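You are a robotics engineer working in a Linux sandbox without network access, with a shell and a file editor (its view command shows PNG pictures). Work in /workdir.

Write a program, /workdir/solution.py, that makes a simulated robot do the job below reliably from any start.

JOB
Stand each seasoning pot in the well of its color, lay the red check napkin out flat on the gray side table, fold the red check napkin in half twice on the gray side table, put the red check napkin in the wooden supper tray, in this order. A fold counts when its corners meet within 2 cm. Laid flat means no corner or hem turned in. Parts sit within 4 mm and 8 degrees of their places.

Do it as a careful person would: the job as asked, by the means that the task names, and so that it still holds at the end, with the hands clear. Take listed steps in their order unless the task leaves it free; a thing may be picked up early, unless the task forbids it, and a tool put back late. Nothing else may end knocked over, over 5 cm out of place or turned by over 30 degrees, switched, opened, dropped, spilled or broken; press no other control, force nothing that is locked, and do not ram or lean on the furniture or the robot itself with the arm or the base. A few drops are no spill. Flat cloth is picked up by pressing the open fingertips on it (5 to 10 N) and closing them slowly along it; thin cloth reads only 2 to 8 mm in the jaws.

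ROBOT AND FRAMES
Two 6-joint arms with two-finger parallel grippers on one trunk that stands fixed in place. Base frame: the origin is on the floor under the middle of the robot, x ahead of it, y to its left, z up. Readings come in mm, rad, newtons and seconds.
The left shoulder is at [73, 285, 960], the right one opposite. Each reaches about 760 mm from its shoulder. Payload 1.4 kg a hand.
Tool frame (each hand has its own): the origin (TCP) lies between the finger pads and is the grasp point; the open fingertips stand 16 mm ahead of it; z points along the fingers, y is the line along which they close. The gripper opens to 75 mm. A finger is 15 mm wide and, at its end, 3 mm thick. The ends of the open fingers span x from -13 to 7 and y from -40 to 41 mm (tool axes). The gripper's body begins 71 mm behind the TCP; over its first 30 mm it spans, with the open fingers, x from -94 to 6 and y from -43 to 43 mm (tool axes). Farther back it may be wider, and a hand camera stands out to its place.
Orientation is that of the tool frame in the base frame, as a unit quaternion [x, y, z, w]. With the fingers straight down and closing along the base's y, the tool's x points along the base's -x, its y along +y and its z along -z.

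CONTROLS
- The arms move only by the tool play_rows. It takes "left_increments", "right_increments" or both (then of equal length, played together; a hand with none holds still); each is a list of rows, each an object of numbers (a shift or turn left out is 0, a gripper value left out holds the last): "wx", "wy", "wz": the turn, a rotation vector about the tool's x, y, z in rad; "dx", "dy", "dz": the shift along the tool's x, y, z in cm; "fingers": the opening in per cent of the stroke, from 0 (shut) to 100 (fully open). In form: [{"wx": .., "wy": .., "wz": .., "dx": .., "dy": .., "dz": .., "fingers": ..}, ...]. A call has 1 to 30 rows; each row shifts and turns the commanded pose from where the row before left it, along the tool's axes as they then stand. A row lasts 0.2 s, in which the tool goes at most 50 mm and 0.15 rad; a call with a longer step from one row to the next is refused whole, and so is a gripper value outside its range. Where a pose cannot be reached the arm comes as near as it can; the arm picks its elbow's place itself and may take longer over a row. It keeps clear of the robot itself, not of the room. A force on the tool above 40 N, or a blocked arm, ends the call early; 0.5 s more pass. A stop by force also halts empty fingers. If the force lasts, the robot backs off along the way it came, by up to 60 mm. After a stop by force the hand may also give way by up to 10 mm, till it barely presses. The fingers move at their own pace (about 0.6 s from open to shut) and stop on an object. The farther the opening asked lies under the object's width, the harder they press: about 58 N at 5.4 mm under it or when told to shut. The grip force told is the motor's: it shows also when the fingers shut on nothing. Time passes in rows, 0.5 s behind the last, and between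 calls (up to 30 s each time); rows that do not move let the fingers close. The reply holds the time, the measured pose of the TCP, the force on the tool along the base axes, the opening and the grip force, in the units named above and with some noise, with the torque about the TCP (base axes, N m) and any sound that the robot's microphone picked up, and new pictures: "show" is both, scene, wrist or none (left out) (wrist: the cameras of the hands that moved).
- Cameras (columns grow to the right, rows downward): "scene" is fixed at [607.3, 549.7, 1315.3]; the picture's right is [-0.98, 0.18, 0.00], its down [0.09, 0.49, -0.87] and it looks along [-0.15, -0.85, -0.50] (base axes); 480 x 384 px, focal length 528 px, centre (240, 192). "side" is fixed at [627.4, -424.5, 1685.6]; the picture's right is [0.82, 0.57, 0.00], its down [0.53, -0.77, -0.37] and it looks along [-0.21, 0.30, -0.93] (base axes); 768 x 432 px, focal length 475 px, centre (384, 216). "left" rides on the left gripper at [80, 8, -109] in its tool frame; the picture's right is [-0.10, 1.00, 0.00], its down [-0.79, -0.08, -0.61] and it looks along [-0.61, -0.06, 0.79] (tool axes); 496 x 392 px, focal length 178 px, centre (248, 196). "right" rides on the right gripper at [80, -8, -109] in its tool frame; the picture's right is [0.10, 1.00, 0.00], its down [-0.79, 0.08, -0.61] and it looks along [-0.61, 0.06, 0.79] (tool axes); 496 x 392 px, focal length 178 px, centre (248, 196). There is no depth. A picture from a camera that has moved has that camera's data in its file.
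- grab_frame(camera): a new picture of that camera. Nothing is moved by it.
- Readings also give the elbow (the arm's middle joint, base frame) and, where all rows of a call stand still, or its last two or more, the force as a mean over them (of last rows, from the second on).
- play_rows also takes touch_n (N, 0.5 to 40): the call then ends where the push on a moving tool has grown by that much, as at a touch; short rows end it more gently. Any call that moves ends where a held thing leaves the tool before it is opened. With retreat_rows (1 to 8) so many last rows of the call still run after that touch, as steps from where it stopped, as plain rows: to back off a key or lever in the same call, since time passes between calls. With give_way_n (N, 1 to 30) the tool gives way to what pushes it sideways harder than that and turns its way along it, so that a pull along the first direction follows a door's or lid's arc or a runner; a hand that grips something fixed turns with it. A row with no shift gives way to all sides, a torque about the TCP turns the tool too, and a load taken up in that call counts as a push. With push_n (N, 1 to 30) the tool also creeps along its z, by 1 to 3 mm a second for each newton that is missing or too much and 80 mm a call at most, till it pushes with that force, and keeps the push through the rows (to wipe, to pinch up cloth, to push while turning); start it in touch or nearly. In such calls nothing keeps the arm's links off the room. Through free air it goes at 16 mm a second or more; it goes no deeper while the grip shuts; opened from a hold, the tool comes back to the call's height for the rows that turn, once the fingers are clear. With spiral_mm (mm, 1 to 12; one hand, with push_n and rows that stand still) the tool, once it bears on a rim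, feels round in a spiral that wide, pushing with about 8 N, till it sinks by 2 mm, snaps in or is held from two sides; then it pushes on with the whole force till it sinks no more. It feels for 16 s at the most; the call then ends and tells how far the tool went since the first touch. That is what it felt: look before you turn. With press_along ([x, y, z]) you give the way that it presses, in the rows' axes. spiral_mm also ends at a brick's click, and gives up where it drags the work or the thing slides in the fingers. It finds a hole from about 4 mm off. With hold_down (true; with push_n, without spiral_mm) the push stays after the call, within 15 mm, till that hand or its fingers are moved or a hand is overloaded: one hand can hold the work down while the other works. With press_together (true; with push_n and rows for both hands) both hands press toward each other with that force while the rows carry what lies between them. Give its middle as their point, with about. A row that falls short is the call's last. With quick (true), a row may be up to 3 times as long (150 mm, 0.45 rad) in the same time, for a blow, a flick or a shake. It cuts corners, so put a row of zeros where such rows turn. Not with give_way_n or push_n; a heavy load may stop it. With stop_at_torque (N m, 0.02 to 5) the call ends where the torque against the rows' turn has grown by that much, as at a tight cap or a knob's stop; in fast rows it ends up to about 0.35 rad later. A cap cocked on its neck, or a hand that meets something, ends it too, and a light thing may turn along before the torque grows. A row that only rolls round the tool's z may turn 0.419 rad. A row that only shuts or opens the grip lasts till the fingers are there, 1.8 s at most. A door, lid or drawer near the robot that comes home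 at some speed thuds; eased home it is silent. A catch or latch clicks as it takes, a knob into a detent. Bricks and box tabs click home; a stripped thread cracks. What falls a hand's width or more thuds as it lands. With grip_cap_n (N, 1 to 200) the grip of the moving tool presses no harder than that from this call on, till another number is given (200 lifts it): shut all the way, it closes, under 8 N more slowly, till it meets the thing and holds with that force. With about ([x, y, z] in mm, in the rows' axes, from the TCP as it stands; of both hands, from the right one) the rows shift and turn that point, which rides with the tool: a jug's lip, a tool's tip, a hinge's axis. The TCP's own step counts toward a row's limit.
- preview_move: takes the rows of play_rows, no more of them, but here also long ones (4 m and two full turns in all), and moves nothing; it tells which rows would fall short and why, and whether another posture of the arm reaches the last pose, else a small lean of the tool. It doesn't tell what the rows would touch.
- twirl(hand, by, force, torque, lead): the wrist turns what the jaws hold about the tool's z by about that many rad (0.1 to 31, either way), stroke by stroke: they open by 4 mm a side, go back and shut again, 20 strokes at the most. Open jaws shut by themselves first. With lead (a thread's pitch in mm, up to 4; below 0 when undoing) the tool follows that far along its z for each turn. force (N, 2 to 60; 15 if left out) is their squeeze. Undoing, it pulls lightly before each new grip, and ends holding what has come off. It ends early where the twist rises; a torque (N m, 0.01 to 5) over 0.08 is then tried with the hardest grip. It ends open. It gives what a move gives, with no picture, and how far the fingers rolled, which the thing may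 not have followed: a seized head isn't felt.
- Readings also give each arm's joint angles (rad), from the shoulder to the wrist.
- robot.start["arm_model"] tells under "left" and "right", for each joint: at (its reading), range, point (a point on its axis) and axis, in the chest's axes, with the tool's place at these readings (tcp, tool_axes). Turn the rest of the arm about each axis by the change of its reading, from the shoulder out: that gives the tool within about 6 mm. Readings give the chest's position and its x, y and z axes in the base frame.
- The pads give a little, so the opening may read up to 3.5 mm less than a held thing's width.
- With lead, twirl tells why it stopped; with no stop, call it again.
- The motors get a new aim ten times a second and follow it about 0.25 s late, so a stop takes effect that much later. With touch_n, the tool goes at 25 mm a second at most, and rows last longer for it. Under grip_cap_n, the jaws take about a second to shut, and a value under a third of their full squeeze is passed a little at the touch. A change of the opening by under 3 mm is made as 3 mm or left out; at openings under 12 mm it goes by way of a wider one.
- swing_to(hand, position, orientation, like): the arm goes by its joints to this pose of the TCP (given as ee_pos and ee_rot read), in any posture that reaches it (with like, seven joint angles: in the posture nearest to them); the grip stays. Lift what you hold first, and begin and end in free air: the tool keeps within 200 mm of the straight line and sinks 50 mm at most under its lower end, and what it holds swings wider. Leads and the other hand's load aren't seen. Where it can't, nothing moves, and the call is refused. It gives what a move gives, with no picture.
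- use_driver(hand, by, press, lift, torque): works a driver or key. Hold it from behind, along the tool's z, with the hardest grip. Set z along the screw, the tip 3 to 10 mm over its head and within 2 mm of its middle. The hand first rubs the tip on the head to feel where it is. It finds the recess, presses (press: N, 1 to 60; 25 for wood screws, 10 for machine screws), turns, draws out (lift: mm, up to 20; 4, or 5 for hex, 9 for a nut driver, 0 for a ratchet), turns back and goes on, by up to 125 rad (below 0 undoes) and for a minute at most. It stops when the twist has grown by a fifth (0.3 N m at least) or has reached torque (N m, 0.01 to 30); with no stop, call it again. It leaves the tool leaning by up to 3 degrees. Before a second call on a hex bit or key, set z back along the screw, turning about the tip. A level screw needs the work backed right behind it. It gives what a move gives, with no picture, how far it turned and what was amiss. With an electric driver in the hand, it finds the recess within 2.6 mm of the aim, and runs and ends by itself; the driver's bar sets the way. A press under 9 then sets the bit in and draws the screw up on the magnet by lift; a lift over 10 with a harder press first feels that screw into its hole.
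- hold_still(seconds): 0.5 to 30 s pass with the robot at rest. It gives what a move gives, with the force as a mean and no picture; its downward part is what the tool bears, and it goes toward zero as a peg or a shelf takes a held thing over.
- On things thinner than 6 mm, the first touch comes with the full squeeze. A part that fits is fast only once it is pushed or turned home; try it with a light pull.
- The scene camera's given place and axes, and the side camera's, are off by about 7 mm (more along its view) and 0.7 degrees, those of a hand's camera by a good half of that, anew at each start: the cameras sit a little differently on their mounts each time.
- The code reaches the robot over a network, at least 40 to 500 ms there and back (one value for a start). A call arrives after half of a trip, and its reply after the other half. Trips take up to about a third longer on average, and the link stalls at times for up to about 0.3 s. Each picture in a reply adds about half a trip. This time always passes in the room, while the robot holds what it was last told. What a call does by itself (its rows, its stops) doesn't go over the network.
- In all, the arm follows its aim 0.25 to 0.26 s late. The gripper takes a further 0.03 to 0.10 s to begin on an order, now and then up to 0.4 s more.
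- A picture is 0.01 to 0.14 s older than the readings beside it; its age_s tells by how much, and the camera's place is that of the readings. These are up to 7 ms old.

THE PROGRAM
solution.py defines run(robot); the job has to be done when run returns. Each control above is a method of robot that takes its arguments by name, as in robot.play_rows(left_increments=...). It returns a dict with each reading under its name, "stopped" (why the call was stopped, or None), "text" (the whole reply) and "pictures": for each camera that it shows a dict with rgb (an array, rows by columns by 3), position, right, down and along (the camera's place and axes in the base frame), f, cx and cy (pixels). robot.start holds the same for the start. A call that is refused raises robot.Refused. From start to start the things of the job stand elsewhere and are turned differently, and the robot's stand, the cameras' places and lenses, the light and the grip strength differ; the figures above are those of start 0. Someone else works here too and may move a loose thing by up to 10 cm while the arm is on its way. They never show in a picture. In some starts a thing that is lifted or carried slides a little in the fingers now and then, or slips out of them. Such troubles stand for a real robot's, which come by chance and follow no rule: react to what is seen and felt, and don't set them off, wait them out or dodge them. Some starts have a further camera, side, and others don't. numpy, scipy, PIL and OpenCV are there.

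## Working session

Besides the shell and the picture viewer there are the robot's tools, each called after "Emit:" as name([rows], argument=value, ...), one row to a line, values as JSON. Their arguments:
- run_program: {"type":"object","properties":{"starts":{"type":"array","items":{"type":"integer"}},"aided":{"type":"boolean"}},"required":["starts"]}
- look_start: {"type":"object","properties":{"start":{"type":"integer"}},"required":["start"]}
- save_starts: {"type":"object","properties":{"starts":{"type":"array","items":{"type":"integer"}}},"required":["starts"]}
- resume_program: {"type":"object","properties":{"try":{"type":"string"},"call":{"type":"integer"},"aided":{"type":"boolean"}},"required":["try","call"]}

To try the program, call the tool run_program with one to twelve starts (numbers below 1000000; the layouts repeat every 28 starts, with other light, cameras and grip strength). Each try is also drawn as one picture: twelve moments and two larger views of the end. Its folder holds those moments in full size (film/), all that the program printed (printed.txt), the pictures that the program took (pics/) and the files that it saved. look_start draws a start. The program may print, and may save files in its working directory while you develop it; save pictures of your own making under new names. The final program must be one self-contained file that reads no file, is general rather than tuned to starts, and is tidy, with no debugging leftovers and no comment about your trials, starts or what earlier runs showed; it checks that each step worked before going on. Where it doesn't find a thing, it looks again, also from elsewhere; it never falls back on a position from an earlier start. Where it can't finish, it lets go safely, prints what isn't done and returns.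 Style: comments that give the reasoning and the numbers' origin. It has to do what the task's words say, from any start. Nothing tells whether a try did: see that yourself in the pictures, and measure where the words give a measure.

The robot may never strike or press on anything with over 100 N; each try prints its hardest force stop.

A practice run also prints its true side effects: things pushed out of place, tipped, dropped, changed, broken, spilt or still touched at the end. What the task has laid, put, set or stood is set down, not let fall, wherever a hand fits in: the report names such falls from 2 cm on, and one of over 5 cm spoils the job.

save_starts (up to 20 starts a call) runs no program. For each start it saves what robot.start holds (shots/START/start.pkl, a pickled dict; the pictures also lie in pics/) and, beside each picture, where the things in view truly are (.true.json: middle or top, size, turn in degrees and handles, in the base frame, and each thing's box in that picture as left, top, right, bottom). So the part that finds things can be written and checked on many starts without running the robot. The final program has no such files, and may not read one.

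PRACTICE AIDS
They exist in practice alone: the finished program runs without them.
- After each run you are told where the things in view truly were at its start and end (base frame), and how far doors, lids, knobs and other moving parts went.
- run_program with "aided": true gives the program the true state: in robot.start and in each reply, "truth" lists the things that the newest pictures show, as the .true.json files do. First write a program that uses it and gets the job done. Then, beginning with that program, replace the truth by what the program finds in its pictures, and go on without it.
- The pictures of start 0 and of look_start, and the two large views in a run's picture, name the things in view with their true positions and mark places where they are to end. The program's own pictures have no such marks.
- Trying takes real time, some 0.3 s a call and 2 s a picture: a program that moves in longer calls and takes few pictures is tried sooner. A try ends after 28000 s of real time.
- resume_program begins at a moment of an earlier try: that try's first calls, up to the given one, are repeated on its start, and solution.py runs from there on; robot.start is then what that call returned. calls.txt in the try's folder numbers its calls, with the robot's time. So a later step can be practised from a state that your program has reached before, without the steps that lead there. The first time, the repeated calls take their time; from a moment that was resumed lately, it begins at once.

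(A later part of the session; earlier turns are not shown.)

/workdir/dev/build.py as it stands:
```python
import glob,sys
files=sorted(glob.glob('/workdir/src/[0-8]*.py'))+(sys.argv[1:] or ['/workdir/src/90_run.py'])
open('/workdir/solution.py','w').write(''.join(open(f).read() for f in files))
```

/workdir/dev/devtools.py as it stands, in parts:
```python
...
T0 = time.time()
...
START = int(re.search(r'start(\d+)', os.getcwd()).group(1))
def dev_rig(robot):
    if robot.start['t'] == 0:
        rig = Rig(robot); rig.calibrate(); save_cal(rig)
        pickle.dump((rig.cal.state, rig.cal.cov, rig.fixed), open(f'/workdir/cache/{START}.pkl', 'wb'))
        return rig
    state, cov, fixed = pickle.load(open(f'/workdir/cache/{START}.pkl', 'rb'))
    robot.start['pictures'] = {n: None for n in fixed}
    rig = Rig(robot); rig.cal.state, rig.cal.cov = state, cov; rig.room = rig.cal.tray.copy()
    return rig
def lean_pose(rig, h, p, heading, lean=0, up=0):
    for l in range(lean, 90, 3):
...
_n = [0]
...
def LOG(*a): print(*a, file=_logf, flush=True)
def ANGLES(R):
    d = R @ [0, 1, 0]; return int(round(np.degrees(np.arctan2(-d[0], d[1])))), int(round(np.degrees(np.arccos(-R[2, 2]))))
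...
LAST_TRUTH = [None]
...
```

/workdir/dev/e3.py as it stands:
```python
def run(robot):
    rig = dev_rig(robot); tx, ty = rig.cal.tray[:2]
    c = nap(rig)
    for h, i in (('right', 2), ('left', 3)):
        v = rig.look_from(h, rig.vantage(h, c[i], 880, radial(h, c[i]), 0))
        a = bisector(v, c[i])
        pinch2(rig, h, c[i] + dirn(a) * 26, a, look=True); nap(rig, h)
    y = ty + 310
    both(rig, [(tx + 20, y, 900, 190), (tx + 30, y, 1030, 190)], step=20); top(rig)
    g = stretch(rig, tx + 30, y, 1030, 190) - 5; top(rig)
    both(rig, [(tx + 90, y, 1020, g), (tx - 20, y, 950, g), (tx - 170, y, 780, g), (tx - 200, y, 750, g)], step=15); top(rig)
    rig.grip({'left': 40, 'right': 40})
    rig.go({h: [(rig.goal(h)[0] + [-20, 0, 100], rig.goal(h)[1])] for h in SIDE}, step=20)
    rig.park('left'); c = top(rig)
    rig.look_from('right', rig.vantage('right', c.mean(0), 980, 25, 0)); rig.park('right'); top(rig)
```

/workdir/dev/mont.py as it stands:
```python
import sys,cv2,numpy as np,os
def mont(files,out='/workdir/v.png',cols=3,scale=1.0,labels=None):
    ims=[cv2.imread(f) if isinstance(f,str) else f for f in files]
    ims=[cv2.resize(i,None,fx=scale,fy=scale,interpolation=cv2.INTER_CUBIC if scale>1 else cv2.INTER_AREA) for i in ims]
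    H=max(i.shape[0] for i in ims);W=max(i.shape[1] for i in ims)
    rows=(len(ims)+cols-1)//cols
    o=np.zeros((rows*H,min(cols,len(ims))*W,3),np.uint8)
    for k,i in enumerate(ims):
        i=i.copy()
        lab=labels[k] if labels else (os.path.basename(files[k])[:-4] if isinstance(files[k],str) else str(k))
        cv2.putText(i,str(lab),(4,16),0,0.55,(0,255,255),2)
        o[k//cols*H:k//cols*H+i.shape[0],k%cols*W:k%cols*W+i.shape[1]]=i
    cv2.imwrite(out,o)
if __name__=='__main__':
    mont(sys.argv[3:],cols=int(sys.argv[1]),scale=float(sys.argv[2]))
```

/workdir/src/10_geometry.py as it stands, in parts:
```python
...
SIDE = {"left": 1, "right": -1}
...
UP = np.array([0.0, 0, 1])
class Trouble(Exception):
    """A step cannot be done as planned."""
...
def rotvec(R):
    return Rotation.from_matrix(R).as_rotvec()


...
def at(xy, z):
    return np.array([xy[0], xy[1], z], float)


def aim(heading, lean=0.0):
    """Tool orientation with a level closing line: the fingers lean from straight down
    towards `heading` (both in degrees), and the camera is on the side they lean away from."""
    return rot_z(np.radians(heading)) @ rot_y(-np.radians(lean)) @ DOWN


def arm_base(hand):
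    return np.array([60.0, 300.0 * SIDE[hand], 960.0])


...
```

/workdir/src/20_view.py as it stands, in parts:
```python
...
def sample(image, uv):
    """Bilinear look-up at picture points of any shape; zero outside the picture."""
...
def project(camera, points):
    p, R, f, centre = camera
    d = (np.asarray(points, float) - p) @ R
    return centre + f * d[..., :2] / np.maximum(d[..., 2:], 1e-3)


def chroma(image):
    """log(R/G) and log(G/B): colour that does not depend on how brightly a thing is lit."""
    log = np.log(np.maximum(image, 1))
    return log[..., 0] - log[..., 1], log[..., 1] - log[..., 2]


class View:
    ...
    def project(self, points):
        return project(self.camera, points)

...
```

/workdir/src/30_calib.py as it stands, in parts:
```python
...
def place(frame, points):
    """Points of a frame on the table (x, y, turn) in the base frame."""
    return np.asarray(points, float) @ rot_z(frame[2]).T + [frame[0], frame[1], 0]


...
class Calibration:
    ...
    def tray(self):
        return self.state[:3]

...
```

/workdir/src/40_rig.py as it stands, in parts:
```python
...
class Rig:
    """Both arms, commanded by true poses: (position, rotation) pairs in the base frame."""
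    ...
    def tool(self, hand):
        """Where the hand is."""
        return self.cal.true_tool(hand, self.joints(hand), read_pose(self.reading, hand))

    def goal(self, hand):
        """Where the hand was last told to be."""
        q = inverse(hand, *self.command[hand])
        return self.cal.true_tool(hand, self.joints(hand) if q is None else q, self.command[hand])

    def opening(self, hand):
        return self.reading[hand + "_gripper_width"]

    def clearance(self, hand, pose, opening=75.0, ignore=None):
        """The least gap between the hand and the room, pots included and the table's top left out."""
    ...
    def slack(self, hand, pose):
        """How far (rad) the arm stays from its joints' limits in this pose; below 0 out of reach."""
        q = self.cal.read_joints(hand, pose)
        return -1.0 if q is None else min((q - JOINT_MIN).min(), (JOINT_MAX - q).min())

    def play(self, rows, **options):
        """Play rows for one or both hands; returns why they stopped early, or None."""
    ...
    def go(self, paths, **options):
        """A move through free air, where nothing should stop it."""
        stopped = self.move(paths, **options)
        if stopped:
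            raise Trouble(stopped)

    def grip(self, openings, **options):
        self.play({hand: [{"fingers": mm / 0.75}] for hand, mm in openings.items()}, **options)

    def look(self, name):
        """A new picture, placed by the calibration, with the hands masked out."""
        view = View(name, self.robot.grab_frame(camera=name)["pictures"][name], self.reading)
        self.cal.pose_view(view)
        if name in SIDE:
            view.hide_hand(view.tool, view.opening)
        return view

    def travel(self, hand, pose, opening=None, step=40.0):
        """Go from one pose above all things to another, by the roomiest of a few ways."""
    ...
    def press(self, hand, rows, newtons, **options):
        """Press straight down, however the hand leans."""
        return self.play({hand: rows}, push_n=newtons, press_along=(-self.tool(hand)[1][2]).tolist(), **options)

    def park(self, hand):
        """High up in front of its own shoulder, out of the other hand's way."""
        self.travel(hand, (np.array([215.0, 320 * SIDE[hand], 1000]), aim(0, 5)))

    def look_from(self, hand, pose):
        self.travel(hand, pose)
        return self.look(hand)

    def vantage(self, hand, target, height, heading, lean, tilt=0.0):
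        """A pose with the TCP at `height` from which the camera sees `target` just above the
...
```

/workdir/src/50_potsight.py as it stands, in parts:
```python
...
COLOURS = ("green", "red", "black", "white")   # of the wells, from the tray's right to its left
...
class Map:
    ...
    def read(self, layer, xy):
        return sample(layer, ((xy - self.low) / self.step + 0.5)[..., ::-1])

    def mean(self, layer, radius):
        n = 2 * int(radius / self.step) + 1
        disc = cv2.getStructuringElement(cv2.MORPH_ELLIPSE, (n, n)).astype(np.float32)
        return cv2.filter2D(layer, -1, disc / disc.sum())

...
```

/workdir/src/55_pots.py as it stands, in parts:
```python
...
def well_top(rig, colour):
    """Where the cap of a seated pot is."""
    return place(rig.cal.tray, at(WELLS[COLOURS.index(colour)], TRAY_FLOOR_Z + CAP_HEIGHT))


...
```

View /workdir/v.png

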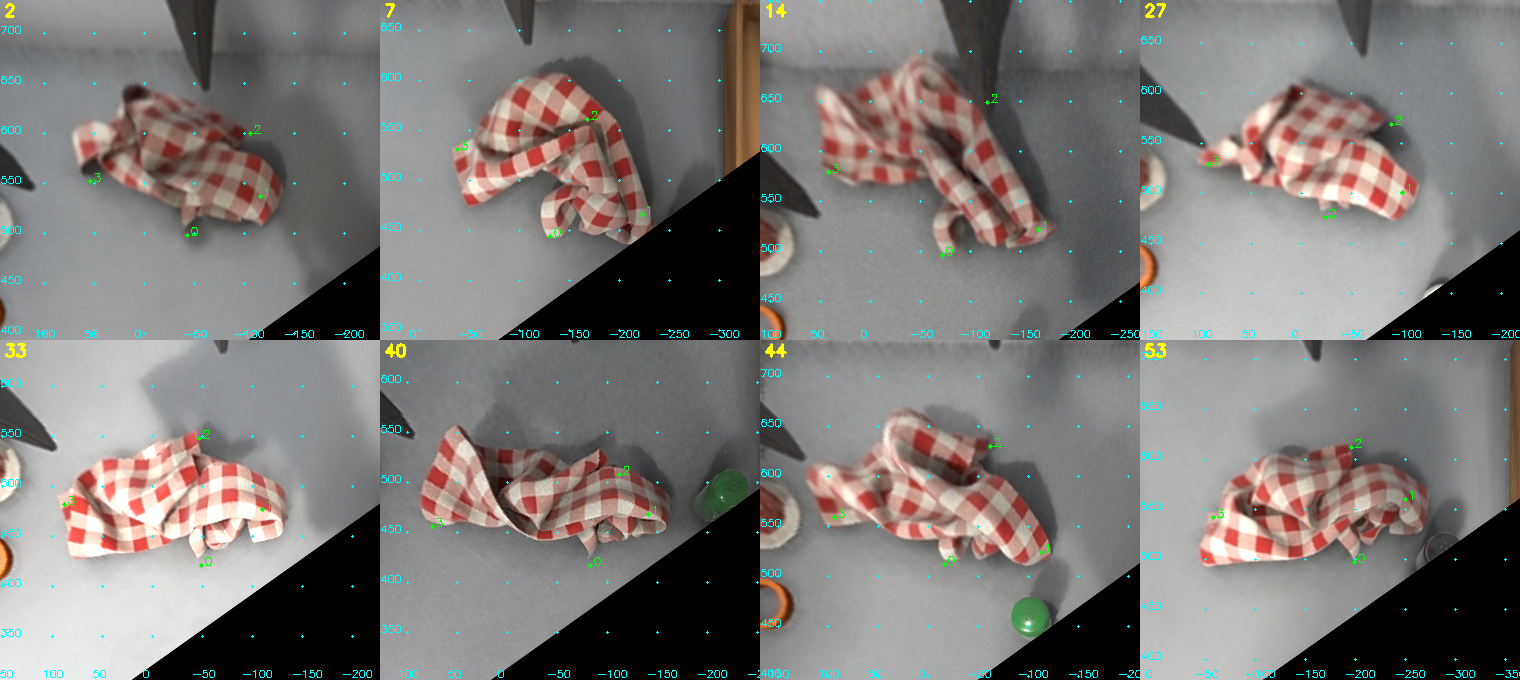

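```bash
cd /workdir; python3 - <<'E'
s=open('dev/devtools.py').read()
s=s.replace("rig.room = rig.cal.tray.copy()\n    return rig","rig.room = rig.cal.tray.copy()\n    rig.pots = {c: well_top(rig, c) for c in COLOURS}\n    return rig")
open('dev/devtools.py','w').write(s)
E
python3 dev/build.py dev/devtools.py dev/cloth0.py dev/e3.py
```

```text
(no output)
```

Emit:
resume_program(try="017_start7", call=118, aided=true)

```text
start 7: the program crashed; ended at 176 s after 13 calls; force stops 0; side effects: check napkin is still touched; picture: runs/018_start7/film.png
truly, at the start (base frame, mm): white seasoning pot middle [454.0, -269.0, 768.0], turned -70.0 degrees; black seasoning pot middle [349.0, -370.0, 768.0], turned -85.0 degrees; red seasoning pot middle [324.0, -436.0, 768.0], turned -49.0 degrees; green seasoning pot middle [292.0, -379.0, 768.0], turned 1.0 degrees; red check napkin middle [510.0, -151.0, 763.0], its own corners [[446.0, -130.0, 741.0], [469.0, -227.0, 741.0], [569.0, -169.0, 741.0], [537.0, -32.0, 741.0]], 22% lying open; gray side table top [485.0, 15.0, 740.0], turned -90.0 degrees; wooden supper tray top [557.0, -430.0, 745.0], turned -90.0 degrees; piston ring middle [420.0, 120.0, 744.0], turned -90.0 degrees; roll of ground lamb middle [510.0, 117.0, 777.0], turned -90.0 degrees; wooden supper tray middle [530.0, -430.0, 752.0], turned -90.0 degrees; hand wheel middle [347.0, 235.0, 747.0], turned -90.0 degrees; piston middle [425.0, 205.0, 757.0], turned -90.0 degrees; small ceramic coaster middle [510.0, 117.0, 743.0], turned 0.0 degrees; stuffer barrel middle [510.0, 199.0, 782.0], turned -90.0 degrees; stuffing nozzle middle [350.0, 332.0, 750.0], turned 0.0 degrees; stuffer base middle [473.0, 335.0, 820.0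], turned -90.0 degrees
truly, at the end (base frame, mm): white seasoning pot middle [420.0, -348.0, 774.0], turned -69.0 degrees; black seasoning pot middle [419.0, -402.0, 774.0], turned -10.0 degrees; red seasoning pot middle [419.0, -457.0, 774.0], turned 10.0 degrees; green seasoning pot middle [419.0, -511.0, 774.0], turned 16.0 degrees; red check napkin middle [518.0, -158.0, 759.0], its own corners [[427.0, -158.0, 745.0], [478.0, -237.0, 741.0], [568.0, -166.0, 757.0], [550.0, -41.0, 741.0]], 24% lying open; gray side table top [485.0, 15.0, 740.0], turned -90.0 degrees; wooden supper tray top [557.0, -430.0, 745.0], turned -90.0 degrees; roll of ground lamb middle [510.0, 117.0, 777.0], turned -90.0 degrees; small ceramic coaster middle [510.0, 117.0, 743.0], turned 0.0 degrees; piston ring middle [420.0, 120.0, 744.0], turned -90.0 degrees; stuffer barrel middle [510.0, 199.0, 782.0], turned -90.0 degrees; piston middle [425.0, 205.0, 757.0], turned -90.0 degrees; wooden supper tray middle [530.0, -430.0, 752.0], turned -90.0 degrees; hand wheel middle [347.0, 235.0, 747.0], turned -90.0 degrees; stuffer base middle [473.0, 335.0, 820.0], turned -90.0 degrees; leaflet middle [629.0, 335.0, 887.0], turned -90.0 degrees
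   NAP  [[446, -130, 741], [469, -227, 741], [569, -169, 741], [537, -32, 741]] 0.22 803.0 t 153.5 real 88
   pinch right [ 551.9 -149.4  743. ] 131 heading -49 lean 16
   pinched right [ 558.9 -145.5  742.6] [742.4 742.2] w 7.9 t 170.5
   NAP right [[427, -158, 745], [478, -237, 741], [568, -166, 757], [550, -41, 741]] 0.24 801.0 t 172.3 real 129
Traceback (most recent call last):
  File "solution.py", line 1162, in run
    pinch2(rig, h, c[i] + dirn(a) * 26, a, look=True); nap(rig, h)
    ~~~~~~^^^^^^^^^^^^^^^^^^^^^^^^^^^^^^^^^^^^^^^^^^^
  File "solution.py", line 1124, in pinch2
    hd, l = pinch_plan(rig, h, point, axis, tol); print('   pinch', h, point, round(axis), 'heading', round(hd), 'lean', l)
            ~~~~~~~~~~^^^^^^^^^^^^^^^^^^^^^^^^^^
  File "solution.py", line 1115, in pinch_plan
    if best is None: raise Trouble('no pinch pose')
                     ^^^^^^^^^^^^^^^^^^^^^^^^^^^^^^
<run_path>.Trouble: no pinch pose
```

```bash
cd /workdir; cat > dev/cloth1.py <<'E'


# ---- cloth experiments
TIP = np.array([6.0, 0, 16])
def tip(rig, h):
    p, R = rig.tool(h); return p + R @ TIP
def wrap(a): return (a + 180) % 360 - 180
def dirn(a): return np.array([np.cos(np.radians(a)), np.sin(np.radians(a)), 0])
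def bearing(d): return np.degrees(np.arctan2(d[1], d[0]))
def radial(h, p): return bearing(np.asarray(p, float)[:2] - arm_base(h)[:2])
def pose_at(point, heading, lean):
    R = aim(heading, lean); return np.asarray(point, float) - R @ TIP, R
def tip_pose(rig, h, point, heading, lean=10):
    for more in range(0, 90, 2):
        hd = heading + np.clip(wrap(radial(h, point) - heading), -more, more)
        pose = pose_at(point, hd, min(lean + more, 80))
        if rig.slack(h, pose) > 0.08: return pose
    raise Trouble(f'no reach {h} {point} {heading}')
def pinch_plan(rig, h, point, axis, tol=90, lean=15):
    best = None
    for hd in range(-120, 121, 10):
        d = abs(wrap(2 * (hd - axis))) / 2
        if d > tol: continue
        for l in range(0, 48, 4):
            p, R = pose_at(point, hd, l)
            c = d + 0.5 * abs(l - lean) + 0.15 * abs(wrap(hd - radial(h, point)))
            if (best is None or c < best[0]) and min(rig.slack(h, (p, R)), rig.slack(h, (p + UP * 60, R))) > 0.08 and rig.clearance(h, (p, R), 50) > 8:
                best = c, hd, l
    if best is None: raise Trouble('no pinch pose')
    return best[1:]
def pinch3(rig, h, point, hd, l, opening=45, force=6, look=False, n=3, lift=20):
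    point = at(point, 743); p, R = pose_at(point, hd, l)
    rig.travel(h, tip_pose(rig, h, at(point - R[:, 2] * 40, 850), hd, l), opening=opening)
    rig.go({h: [(p + UP * 60, R)]})
    rig.go({h: [(p + UP * 6, R)]}, step=15)
    a = tip(rig, h)
    rig.press(h, [{}] * 5 + [{'fingers': f} for f in np.linspace(opening / .75, 0, n + 1)[1:]], force)
    b = tip(rig, h)
    if look: rig.look(h)
    if lift: rig.go({h: [(rig.goal(h)[0] + UP * lift, R)]}, step=10)
    LOG('   pinch', h, point[:2], 'hd', round(hd), 'lean', l, 'near', a - point, 'shut', b - point, 'w', rig.opening(h), 't', rig.reading['t'])
    return rig.opening(h)
def W(rig, x, y, z): return place(rig.room, [x, y, z])
def carry(rig, ways, heads, lean=20, **kw):
    """ways: hand -> list of tip points in room frame"""
    rig.go({h: [tip_pose(rig, h, W(rig, *p), heads[h], lean) for p in w] for h, w in ways.items()}, **kw)
def both(rig, pts, heads=(-35, 35), lean=20, **kw):
    carry(rig, {h: [(x, y + SIDE[h] * g / 2, z) for x, y, z, g in pts] for h in SIDE}, dict(zip(SIDE, heads)), lean, **kw)
def gap(rig): return np.linalg.norm(tip(rig, 'left') - tip(rig, 'right'))
def stretch(rig, x, y, z, g, heads=(-35, 35), gmax=390):
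    while g < gmax:
        g += 12; both(rig, [(x, y, z, g)], heads, step=10)
        LOG('    g', round(g), round(gap(rig), 1), rig.reading['left_ft_force'], rig.reading['right_ft_force'], rig.opening('left'), rig.opening('right'))
        if g - gap(rig) > 14: break
    return gap(rig)
def NAP(rig, tag=''):
    t = {t['name']: t for t in LAST_TRUTH[0] or [] if 'centre' in t}.get('red check napkin')
    if t is None: LOG('   NAP', tag, None); return
    c = np.array(t['own_corners'], float); rig.corners = c
    LOG('NAP', tag, 'view', _n[0], (c - at(rig.room, 0)).round().astype(int).tolist(), t.get('lies_open'), t.get('top_z'), 't', rig.reading['t'], 'real', round(time.time() - T0))
    return c
def overview(rig, tag='', xy=(-80, 320), z=980):
    rig.look_from('right', rig.vantage('right', W(rig, *xy, 740), z, 15, 0)); return NAP(rig, tag)
def red_mask(view, box, res=2., z=742):
    X, Y = np.meshgrid(np.arange(box[0], box[1], res), np.arange(box[2], box[3], res), indexing='ij')
    uv = view.project(np.stack([X, Y, 0 * X + z], -1)); u, v = chroma(sample(view.image, uv))
    m = ((u > .22) & (v < .25) & (sample(view.free, uv) > .9)).astype(np.uint8)
    m = cv2.morphologyEx(m, cv2.MORPH_CLOSE, cv2.getStructuringElement(cv2.MORPH_ELLIPSE, (11, 11)))
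    return np.stack([X, Y], -1)[m > 0]
def bisector(view, c):
    P = red_mask(view, (c[0] - 45, c[0] + 45, c[1] - 45, c[1] + 45), z=745) - c[:2]
    return bearing(P[np.linalg.norm(P, axis=1) < 40].mean(0))
def let_go(rig, hands, opening=30, away=(0, 0, 90)):
    rig.grip({h: opening for h in hands})
    rig.go({h: [tip_pose(rig, h, tip(rig, h) + away, *ANGLES(rig.tool(h)[1]))] for h in hands}, step=20)
E
cat > dev/e7.py <<'E'
def run(robot):
    rig = dev_rig(robot)
    v = rig.look_from('right', rig.vantage('right', W(rig, -30, 320, 740), 950, 15, 0)); c = NAP(rig, 'heap')
    for h, i in (('left', 3), ('right', 2)):
        a = bisector(v, c[i]); p = c[i] + dirn(a) * 22
        pinch3(rig, h, p, *pinch_plan(rig, h, at(p, 743), a), opening=36, look=True); NAP(rig, h)
    y = 340
    both(rig, [(-100, y, 900, 170), (-200, y, 1030, 170)], step=20); [rig.look(n) for n in rig.fixed]; NAP(rig, 'hang')
    g = stretch(rig, -200, y, 1030, 170) - 5; [rig.look(n) for n in rig.fixed]; NAP(rig, 'taut')
    both(rig, [(-260, y, 1010, g), (-200, y, 950, g), (-20, y, 780, g), (30, y, 752, g)], step=15); [rig.look(n) for n in rig.fixed]; NAP(rig, 'laid')
    let_go(rig, SIDE)
    rig.park('left'); overview(rig, 'free'); rig.park('right')
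    print(open('log.txt').read())
E
python3 dev/build.py dev/devtools.py dev/cloth1.py dev/e7.py
```

```text
(no output)
```

Emit:
resume_program(try="017_start7", call=118, aided=true)

```text
start 7: the program ran to its end; ended at 224 s after 48 calls; force stops 0; side effects: st lamb broken; st lamb was pushed out of place; picture: runs/019_start7/film.png
truly, at the start (base frame, mm): white seasoning pot middle [454.0, -269.0, 768.0], turned -70.0 degrees; black seasoning pot middle [349.0, -370.0, 768.0], turned -85.0 degrees; red seasoning pot middle [324.0, -436.0, 768.0], turned -49.0 degrees; green seasoning pot middle [292.0, -379.0, 768.0], turned 1.0 degrees; red check napkin middle [510.0, -151.0, 763.0], its own corners [[446.0, -130.0, 741.0], [469.0, -227.0, 741.0], [569.0, -169.0, 741.0], [537.0, -32.0, 741.0]], 22% lying open; gray side table top [485.0, 15.0, 740.0], turned -90.0 degrees; wooden supper tray top [557.0, -430.0, 745.0], turned -90.0 degrees; piston ring middle [420.0, 120.0, 744.0], turned -90.0 degrees; roll of ground lamb middle [510.0, 117.0, 777.0], turned -90.0 degrees; wooden supper tray middle [530.0, -430.0, 752.0], turned -90.0 degrees; hand wheel middle [347.0, 235.0, 747.0], turned -90.0 degrees; piston middle [425.0, 205.0, 757.0], turned -90.0 degrees; small ceramic coaster middle [510.0, 117.0, 743.0], turned 0.0 degrees; stuffer barrel middle [510.0, 199.0, 782.0], turned -90.0 degrees; stuffing nozzle middle [350.0, 332.0, 750.0], turned 0.0 degrees; stuffer base middle [473.0, 335.0, 820.0], turned -90.0 degrees
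truly, at the end (base frame, mm): white seasoning pot middle [420.0, -348.0, 774.0], turned -69.0 degrees; black seasoning pot middle [419.0, -402.0, 774.0], turned -10.0 degrees; red seasoning pot middle [419.0, -457.0, 774.0], turned 10.0 degrees; green seasoning pot middle [419.0, -511.0, 774.0], turned 16.0 degrees; red check napkin middle [471.0, -276.0, 752.0], its own corners [[300.0, -305.0, 741.0], [472.0, -249.0, 745.0], [519.0, -267.0, 747.0], [359.0, -279.0, 753.0]], 24% lying open; gray side table top [485.0, 15.0, 740.0], turned -90.0 degrees; wooden supper tray top [557.0, -430.0, 745.0], turned -90.0 degrees; stuffing nozzle middle [350.0, 332.0, 750.0], turned 0.0 degrees; hand wheel middle [347.0, 235.0, 747.0], turned -90.0 degrees; piston middle [425.0, 205.0, 757.0], turned -90.0 degrees; stuffer base middle [473.0, 335.0, 820.0], turned -90.0 degrees; piston ring middle [420.0, 120.0, 744.0], turned -90.0 degrees; stuffer barrel middle [510.0, 199.0, 782.0], turned -90.0 degrees; crossbar middle [443.0, 510.0, 746.0], turned -90.0 degrees; wooden supper tray middle [530.0, -430.0, 752.0], turned -90.0 degrees; leaflet middle [634.0, 339.0, 887.0], turned -89.0 degrees
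NAP heap view 1 [[-87, 303, 741], [-64, 206, 741], [36, 264, 741], [4, 401, 741]] 0.22 803.0 t 155.9 real 2
   pinch left [526.9 -51.6] hd 20 lean 40 near [-71.8  51.  127.5] shut [-72.2  51.  120.4] w 36.0 t 164.2
NAP left view 2 [[-87, 303, 741], [-64, 206, 741], [36, 264, 741], [4, 401, 741]] 0.22 803.0 t 164.2 real 9
   pinch right [ 554.3 -152.6] hd -50 lean 16 near [0.8 0.1 7.8] shut [2.4 1.2 0.5] w 2.6 t 179.1
NAP right view 3 [[-108, 287, 744], [-57, 203, 741], [35, 262, 740], [14, 397, 741]] 0.24 801.0 t 179.1 real 53
NAP hang view 5 [[-231, 207, 751], [-134, 297, 881], [-176, 256, 963], [-240, 256, 809]] 0.13 1052.0 t 184.2 real 73
    g 182 182.0 [1.0, -1.5, -1.0] [1.4, 1.0, 0.7] 36.0 2.6
    g 194 195.9 [2.1, -2.8, 1.7] [1.1, 1.3, 1.8] 36.0 2.6
    g 206 206.7 [3.8, -4.8, 2.3] [1.7, 0.2, 2.9] 36.0 2.6
    g 218 220.5 [2.2, -3.6, 2.2] [0.7, 0.6, 1.9] 36.0 2.6
    g 230 231.6 [2.1, -2.7, 1.8] [1.8, -0.2, 0.3] 36.0 2.6
    g 242 243.2 [1.9, -2.2, 1.2] [0.9, 0.4, -0.7] 36.0 2.6
    g 254 253.8 [2.3, -3.1, 2.3] [1.2, 1.0, 1.0] 36.0 2.6
    g 266 266.9 [0.5, -1.5, 1.6] [0.0, 0.6, -0.7] 36.0 2.6
    g 278 278.9 [2.4, -2.6, 1.6] [1.6, 1.4, 1.0] 36.0 2.6
    g 290 291.0 [4.2, -3.5, 3.6] [1.2, 0.7, 1.9] 36.0 2.6
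    g 302 302.9 [0.8, -2.4, 1.4] [-0.9, 0.6, 0.6] 36.0 2.6
    g 314 315.0 [1.7, -2.6, 1.2] [0.8, 0.7, 0.8] 36.0 2.6
    g 326 326.6 [0.7, -2.9, 2.2] [-2.1, -0.5, -2.7] 36.0 2.6
    g 338 339.9 [2.8, -2.6, 2.4] [1.5, 1.6, 0.2] 36.0 2.6
    g 350 352.8 [2.2, -2.9, 2.8] [2.8, 1.0, 1.6] 36.0 2.6
    g 362 363.6 [0.8, -2.0, 1.6] [0.7, -0.2, -0.9] 36.0 2.6
    g 374 374.8 [0.7, -1.1, 0.2] [0.2, 0.4, 0.3] 36.0 2.6
    g 386 387.4 [1.0, -1.8, 1.1] [-0.4, 0.6, -0.5] 36.0 2.6
    g 398 399.5 [1.8, -1.6, 1.6] [-0.5, 1.1, 0.1] 36.0 2.6
NAP taut view 7 [[-229, 100, 750], [-133, 182, 880], [-177, 144, 962], [-239, 149, 808]] 0.13 1052.0 t 202.7 real 123
NAP laid view 9 [[-233, 128, 741], [-60, 184, 745], [-13, 166, 747], [-175, 154, 754]] 0.23 782.0 t 211.3 real 157
NAP free view 10 [[-233, 128, 741], [-61, 184, 745], [-14, 166, 747], [-174, 154, 753]] 0.24 783.0 t 221.5 real 168
```

View /workdir/runs/019_start7/film.png

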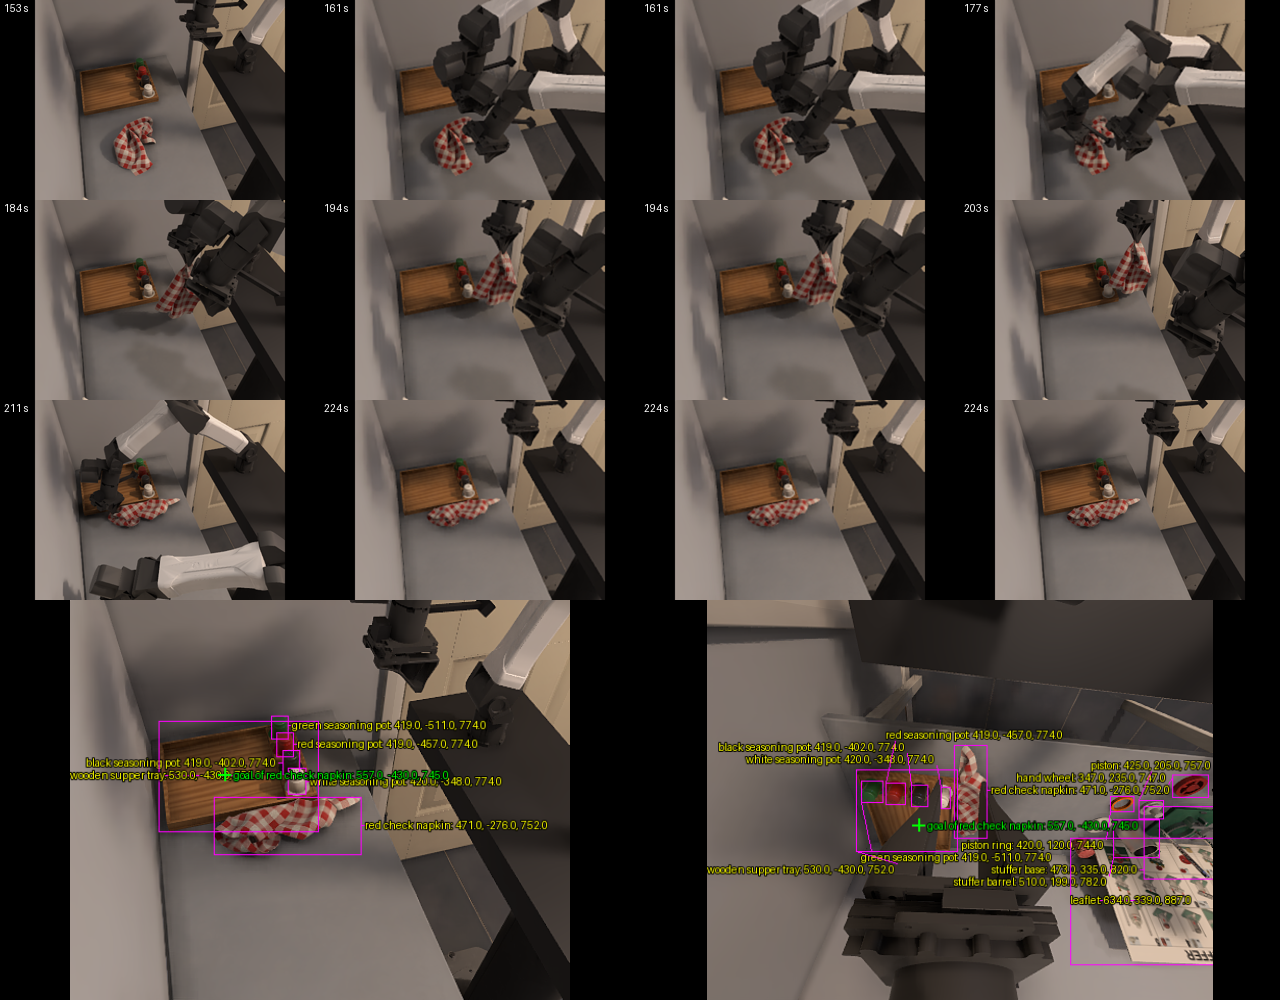

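```bash
cd /workdir; cut -c1-260 runs/019_start7/calls.txt | sed -n '118,135p'; cut -c1-200 runs/019_start7/calls.txt | tail -14
```

```text
118 153.5 s play_rows
119 155.9 s play_rows
120 156.1 s grab_frame
121 159.3 s play_rows
122 160.2 s play_rows
123 161.1 s play_rows
124 162.4 s play_rows
125 162.6 s grab_frame
126 164.2 s play_rows
127 166.8 s play_rows
128 167.9 s play_rows
129 169.6 s play_rows
130 177.5 s play_rows
131 177.7 s grab_frame
132 179.1 s play_rows
133 184.2 s play_rows
134 184.4 s grab_frame
135 184.7 s grab_frame
153 201.8 s play_rows
154 202.7 s play_rows
155 202.9 s grab_frame
156 203.2 s grab_frame
157 210.1 s play_rows
158 211.3 s play_rows
159 211.5 s grab_frame
160 211.8 s grab_frame
161 213.1 s play_rows
162 215.0 s play_rows
163 219.4 s play_rows
164 221.5 s play_rows
165 221.8 s grab_frame
166 224.1 s play_rows
```

```bash
cd /workdir; python3 - <<'E'
s=open('dev/cloth1.py').read()
s=s.replace("""    rig.go({h: [tip_pose(rig, h, W(rig, *p), heads[h], lean) for p in w] for h, w in ways.items()}, **kw)
""","""    paths = {h: [tip_pose(rig, h, W(rig, *p), heads[h], lean) for p in w] for h, w in ways.items()}
    c = min(rig.clearance(h, p, 5) for h in paths for p in paths[h])
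    if c < 0: raise Trouble(f'clearance {c}')
    rig.go(paths, **kw)
""")
open('dev/cloth1.py','w').write(s)
s=open('dev/devtools.py').read()
s=s.replace("    snd = [","    if re.search('short|reach|itself|other', self.reading['text']): LOG('   TEXT', [l[:200] for l in self.reading['text'].split('\\n') if re.search('short|reach|itself|other', l)])\n    snd = [")
open('dev/devtools.py','w').write(s)
s=open('dev/e7.py').read()
s=s.replace("c = NAP(rig, 'heap')","c = NAP(rig, 'heap'); rig.park('right')").replace("stretch(rig, -200, y, 1030, 170)","stretch(rig, -200, y, 1030, 170, gmax=280)")
open('dev/e7.py','w').write(s)
E
python3 dev/build.py dev/devtools.py dev/cloth1.py dev/e7.py
```

```text
(no output)
```

Emit:
resume_program(try="017_start7", call=118, aided=true)

```text
start 7: the program crashed; ended at 194 s after 30 calls; force stops 0; side effects: check napkin is still touched; picture: runs/020_start7/film.png
truly, at the start (base frame, mm): white seasoning pot middle [454.0, -269.0, 768.0], turned -70.0 degrees; black seasoning pot middle [349.0, -370.0, 768.0], turned -85.0 degrees; red seasoning pot middle [324.0, -436.0, 768.0], turned -49.0 degrees; green seasoning pot middle [292.0, -379.0, 768.0], turned 1.0 degrees; red check napkin middle [510.0, -151.0, 763.0], its own corners [[446.0, -130.0, 741.0], [469.0, -227.0, 741.0], [569.0, -169.0, 741.0], [537.0, -32.0, 741.0]], 22% lying open; gray side table top [485.0, 15.0, 740.0], turned -90.0 degrees; wooden supper tray top [557.0, -430.0, 745.0], turned -90.0 degrees; piston ring middle [420.0, 120.0, 744.0], turned -90.0 degrees; roll of ground lamb middle [510.0, 117.0, 777.0], turned -90.0 degrees; wooden supper tray middle [530.0, -430.0, 752.0], turned -90.0 degrees; hand wheel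 middle [347.0, 235.0, 747.0], turned -90.0 degrees; piston middle [425.0, 205.0, 757.0], turned -90.0 degrees; small ceramic coaster middle [510.0, 117.0, 743.0], turned 0.0 degrees; stuffer barrel middle [510.0, 199.0, 782.0], turned -90.0 degrees; stuffing nozzle middle [350.0, 332.0, 750.0], turned 0.0 degrees; stuffer base middle [473.0, 335.0, 820.0], turned -90.0 degrees
truly, at the end (base frame, mm): white seasoning pot middle [420.0, -348.0, 774.0], turned -69.0 degrees; black seasoning pot middle [419.0, -402.0, 774.0], turned -10.0 degrees; red seasoning pot middle [419.0, -457.0, 774.0], turned 10.0 degrees; green seasoning pot middle [419.0, -511.0, 774.0], turned 16.0 degrees; red check napkin middle [310.0, 58.0, 903.0], its own corners [[299.0, 83.0, 779.0], [299.0, 89.0, 750.0], [368.0, -2.0, 889.0], [348.0, 54.0, 1022.0]], 11% lying open; gray side table top [485.0, 15.0, 740.0], turned -90.0 degrees; wooden supper tray top [557.0, -430.0, 745.0], turned -90.0 degrees; piston ring middle [420.0, 120.0, 744.0], turned -90.0 degrees; roll of ground lamb middle [510.0, 117.0, 777.0], turned -90.0 degrees; piston middle [425.0, 205.0, 757.0], turned -90.0 degrees; stuffer barrel middle [510.0, 199.0, 782.0], turned -90.0 degrees; hand wheel middle [347.0, 235.0, 747.0], turned -90.0 degrees; small ceramic coaster middle [510.0, 117.0, 743.0], turned 0.0 degrees; wooden supper tray middle [530.0, -430.0, 752.0], turned -90.0 degrees; stuffing nozzle middle [350.0, 332.0, 750.0], turned 0.0 degrees; stuffer base middle [473.0, 335.0, 820.0], turned -90.0 degrees
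Traceback (most recent call last):
  File "solution.py", line 1179, in run
    both(rig, [(-260, y, 1010, g), (-200, y, 950, g), (-20, y, 780, g), (30, y, 752, g)], step=15); [rig.look(n) for n in rig.fixed]; NAP(rig, 'laid')
    ~~~~^^^^^^^^^^^^^^^^^^^^^^^^^^^^^^^^^^^^^^^^^^^^^^^^^^^^^^^^^^^^^^^^^^^^^^^^^^^^^^^^^^^^^^^^^^
  File "solution.py", line 1142, in both
    carry(rig, {h: [(x, y + SIDE[h] * g / 2, z) for x, y, z, g in pts] for h in SIDE}, dict(zip(SIDE, heads)), lean, **kw)
    ~~~~~^^^^^^^^^^^^^^^^^^^^^^^^^^^^^^^^^^^^^^^^^^^^^^^^^^^^^^^^^^^^^^^^^^^^^^^^^^^^^^^^^^^^^^^^^^^^^^^^^^^^^^^^^^^^^^^^^
  File "solution.py", line 1139, in carry
    if c < 0: raise Trouble(f'clearance {c}')
              ^^^^^^^^^^^^^^^^^^^^^^^^^^^^^^^
<run_path>.Trouble: clearance -8.804766205168448
```

```bash
cd /workdir; cut -c1-330 runs/020_start7/log.txt; python3 dev/mont.py 3 0.9 $(ls runs/020_start7/pics/*.png | tail -6)
```

```text
NAP heap view 1 [[-87, 303, 741], [-64, 206, 741], [36, 264, 741], [4, 401, 741]] 0.22 803.0 t 155.9 real 2
   pinch left [527.  -51.6] hd 20 lean 40 near [-0.1 -0.7  5.1] shut [ 7.5 -2.5 -4.2] w 2.3 t 169.3
NAP left view 2 [[-87, 303, 741], [-64, 206, 741], [41, 273, 741], [10, 393, 741]] 0.21 803.0 t 169.3 real 14
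   TEXT ['right hand out of reach, approached as far as the arm can: row 8 (row 8: the arm would meet the other arm; short by 35.0 mm and 0.07 rad)']
   TEXT ['right hand out of reach, approached as far as the arm can: row 1 (row 1: the arm would meet the other arm; short by 9.0 mm and 0.017 rad)']
   TEXT ['right hand out of reach, approached as far as the arm can: row 1 (row 1: the arm would meet the other arm; short by 14.0 mm and 0.017 rad)']
   pinch right [ 554.2 -152.8] hd -50 lean 16 near [-85.9 -36.5 130.6] shut [-84.5 -36.5 111.5] w 0.0 t 178.1
NAP right view 3 [[-87, 303, 741], [-64, 206, 741], [41, 273, 741], [3, 395, 748]] 0.21 804.0 t 178.1 real 29
NAP hang view 5 [[-234, 448, 781], [-241, 455, 752], [-173, 359, 894], [-183, 427, 1024]] 0.11 1056.0 t 183.3 real 41
    g 182 183.0 [2.8, -2.7, 2.0] [-0.1, 0.8, -1.3] 2.2 0.0
    g 194 195.2 [1.8, -2.9, 0.8] [1.4, 0.5, 0.8] 2.2 0.0
    g 206 207.5 [2.8, -3.0, 1.6] [2.1, 1.4, 2.6] 2.2 0.0
    g 218 220.0 [1.6, -1.8, 1.2] [1.9, 1.3, 1.4] 2.2 0.0
    g 230 232.5 [1.5, -2.0, 1.7] [1.5, 0.7, 0.9] 2.2 0.0
    g 242 246.3 [2.0, -2.9, 1.2] [2.4, 1.7, 0.9] 2.2 0.0
    g 254 256.8 [2.1, -2.0, 1.1] [1.8, 0.3, 2.1] 2.2 0.0
    g 266 269.0 [2.9, -2.6, 1.8] [-2.9, 0.1, -2.7] 2.2 0.0
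    g 278 280.3 [3.1, -3.2, 2.4] [-1.2, 0.6, -0.3] 2.2 0.0
    g 290 292.3 [2.0, -2.2, 0.5] [1.9, 0.6, 0.9] 2.2 0.0
NAP taut view 7 [[-236, 507, 779], [-238, 512, 749], [-163, 431, 889], [-185, 487, 1022]] 0.11 1055.0 t 193.2 real 57
```

View /workdir/v.png

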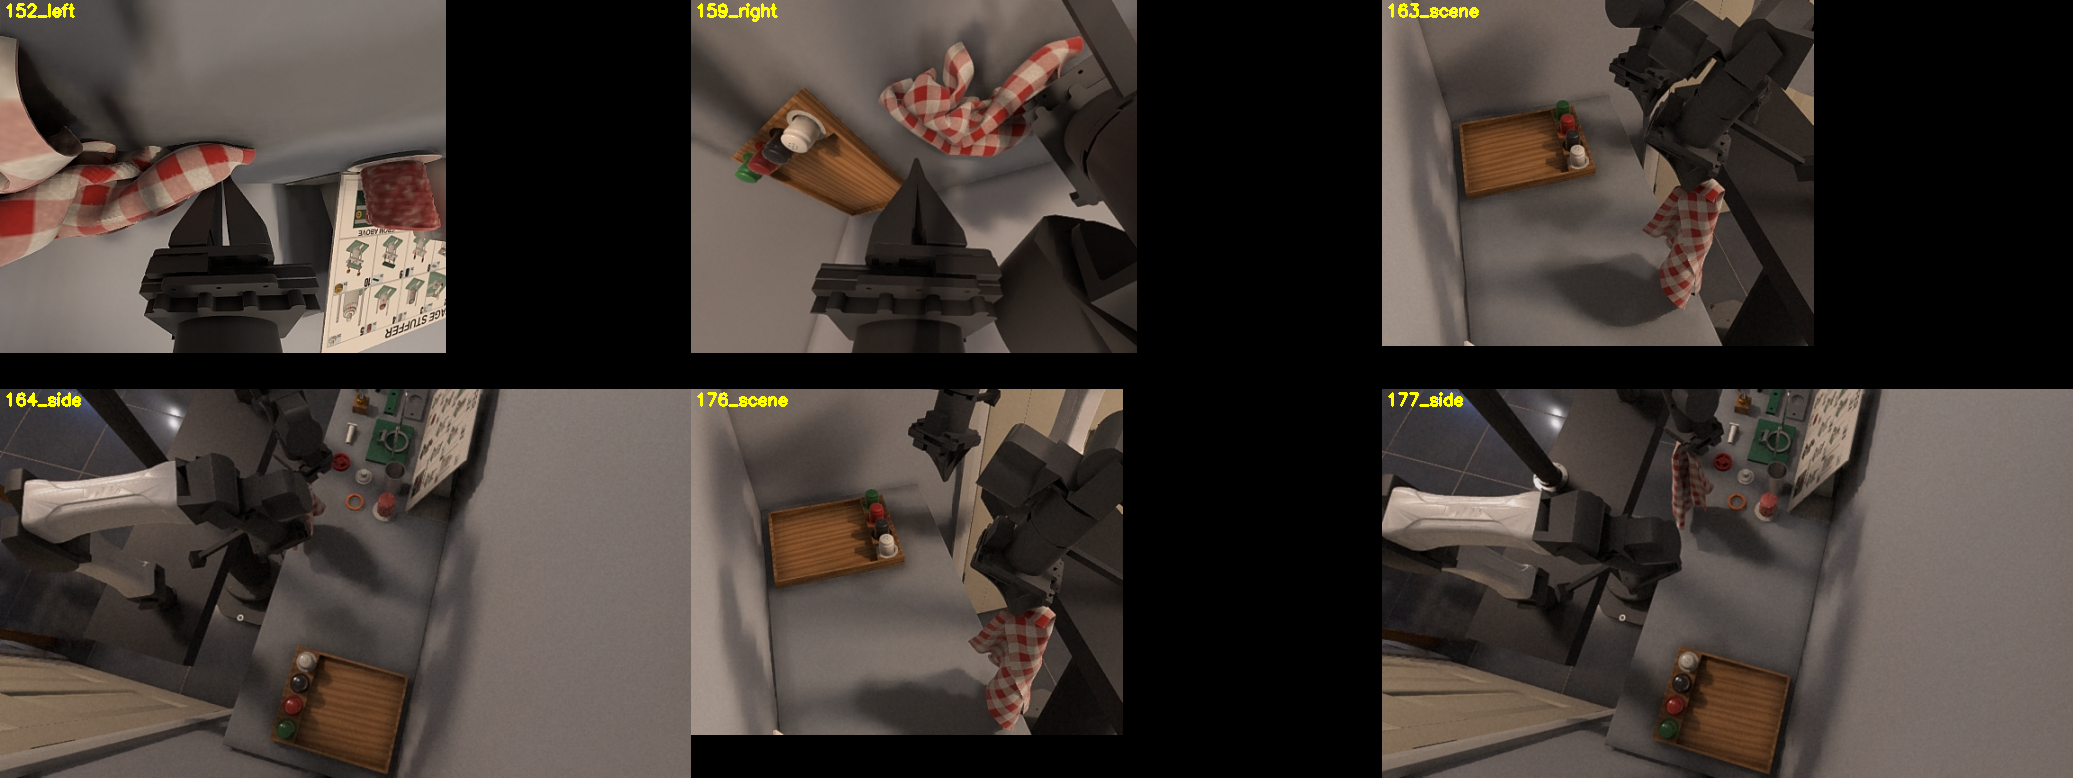

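```bash
cd /workdir; cat > dev/e8.py <<'E'
def run(robot):
    rig = Rig(robot); rng = np.random.default_rng(START); data = []
    def rows(h, poses):
        out = []; p0, R0 = rig.command[h]
        for p1, R1 in poses:
            out.append(dict(zip(("dx", "dy", "dz", "wx", "wy", "wz"), np.r_[R0.T @ (p1 - p0) / 10, rotvec(R0.T @ R1)].tolist()))); p0, R0 = p1, R1
        return out
    rig.room = np.array([2000, -2000, 0.]); rig.pots = {}
    rig.play({'left': [{'dy': 4}] * 5, 'right': [{}] * 5})
    while len(data) < 500:
        c = np.array([rng.uniform(300, 560), rng.uniform(-170, 50), rng.uniform(745, 900)]); d = dirn(rng.uniform(30, 150)) * rng.uniform(40, 260) / 2 + UP * rng.uniform(-1, 1) * 30 * (rng.random() < .4)
        P = {h: pose_at(c + SIDE[h] * d, radial(h, c) + rng.uniform(-70, 70), rng.uniform(0, 50)) for h in SIDE}
        if min(rig.slack(h, P[h]) for h in SIDE) < .1: continue
        try: r = robot.preview_move(**{h + '_increments': rows(h, [(P[h][0] + [-40, SIDE[h] * 130, 60], P[h][1]), P[h]]) for h in SIDE})
        except robot.Refused as e: print(e); continue
        data.append((P, r['text']))
        if len(data) < 4: print(r['text'][:600], list(r))
    pickle.dump(data, open('prev.pkl', 'wb'))
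E
python3 dev/build.py dev/devtools.py dev/cloth1.py dev/e8.py
```

```text
(no output)
```

Emit:
run_program(starts=[2])

```text
start 2: the program ran to its end; ended at 126 s after 501 calls; force stops 0; side effects: none; picture: runs/021_start2/film.png
truly, at the start (base frame, mm): white seasoning pot middle [329.0, -428.0, 768.0], turned -112.0 degrees; black seasoning pot middle [310.0, -197.0, 768.0], turned -134.0 degrees; red seasoning pot middle [338.0, -493.0, 768.0], turned 104.0 degrees; green seasoning pot middle [311.0, -328.0, 768.0], turned 124.0 degrees; red check napkin middle [563.0, -46.0, 759.0], its own corners [[503.0, -40.0, 743.0], [545.0, -116.0, 741.0], [611.0, -105.0, 741.0], [561.0, 63.0, 741.0]], 21% lying open; gray side table top [485.0, 65.0, 740.0], turned -90.0 degrees; wooden supper tray top [557.0, -380.0, 745.0], turned -90.0 degrees; wooden supper tray middle [530.0, -380.0, 752.0], turned -90.0 degrees; piston ring middle [420.0, 170.0, 744.0], turned -90.0 degrees; roll of ground lamb middle [510.0, 167.0, 777.0], turned -90.0 degrees; small ceramic coaster middle [510.0, 167.0, 743.0], turned 0.0 degrees; piston middle [425.0, 255.0, 757.0], turned -90.0 degrees; hand wheel middle [347.0, 285.0, 747.0], turned -90.0 degrees; stuffer barrel middle [510.0, 249.0, 782.0], turned -90.0 degrees
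truly, at the end (base frame, mm): white seasoning pot middle [329.0, -428.0, 768.0], turned -112.0 degrees; black seasoning pot middle [310.0, -197.0, 768.0], turned -134.0 degrees; red seasoning pot middle [338.0, -493.0, 768.0], turned 104.0 degrees; green seasoning pot middle [311.0, -328.0, 768.0], turned 124.0 degrees; red check napkin middle [563.0, -46.0, 759.0], its own corners [[503.0, -40.0, 743.0], [545.0, -116.0, 741.0], [611.0, -105.0, 741.0], [561.0, 63.0, 741.0]], 21% lying open; gray side table top [485.0, 65.0, 740.0], turned -90.0 degrees; wooden supper tray top [557.0, -380.0, 745.0], turned -90.0 degrees; hand wheel middle [347.0, 285.0, 747.0], turned -90.0 degrees; piston ring middle [420.0, 170.0, 744.0], turned -90.0 degrees; piston middle [425.0, 255.0, 757.0], turned -90.0 degrees; wooden supper tray middle [530.0, -380.0, 752.0], turned -90.0 degrees; roll of ground lamb middle [510.0, 167.0, 777.0], turned -90.0 degrees; stuffing nozzle middle [350.0, 382.0, 750.0], turned 0.0 degrees; stuffer barrel middle [510.0, 249.0, 782.0], turned -90.0 degrees; small ceramic coaster middle [510.0, 167.0, 743.0], turned 0.0 degrees; stuffer base middle [473.0, 385.0, 820.0], turned -90.0 degrees
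every row is in reach ['stopped', 'text', 'every row is in reach', 'pictures']
every row is in reach ['stopped', 'text', 'every row is in reach', 'pictures']
every row is in reach ['stopped', 'text', 'every row is in reach', 'pictures']
```

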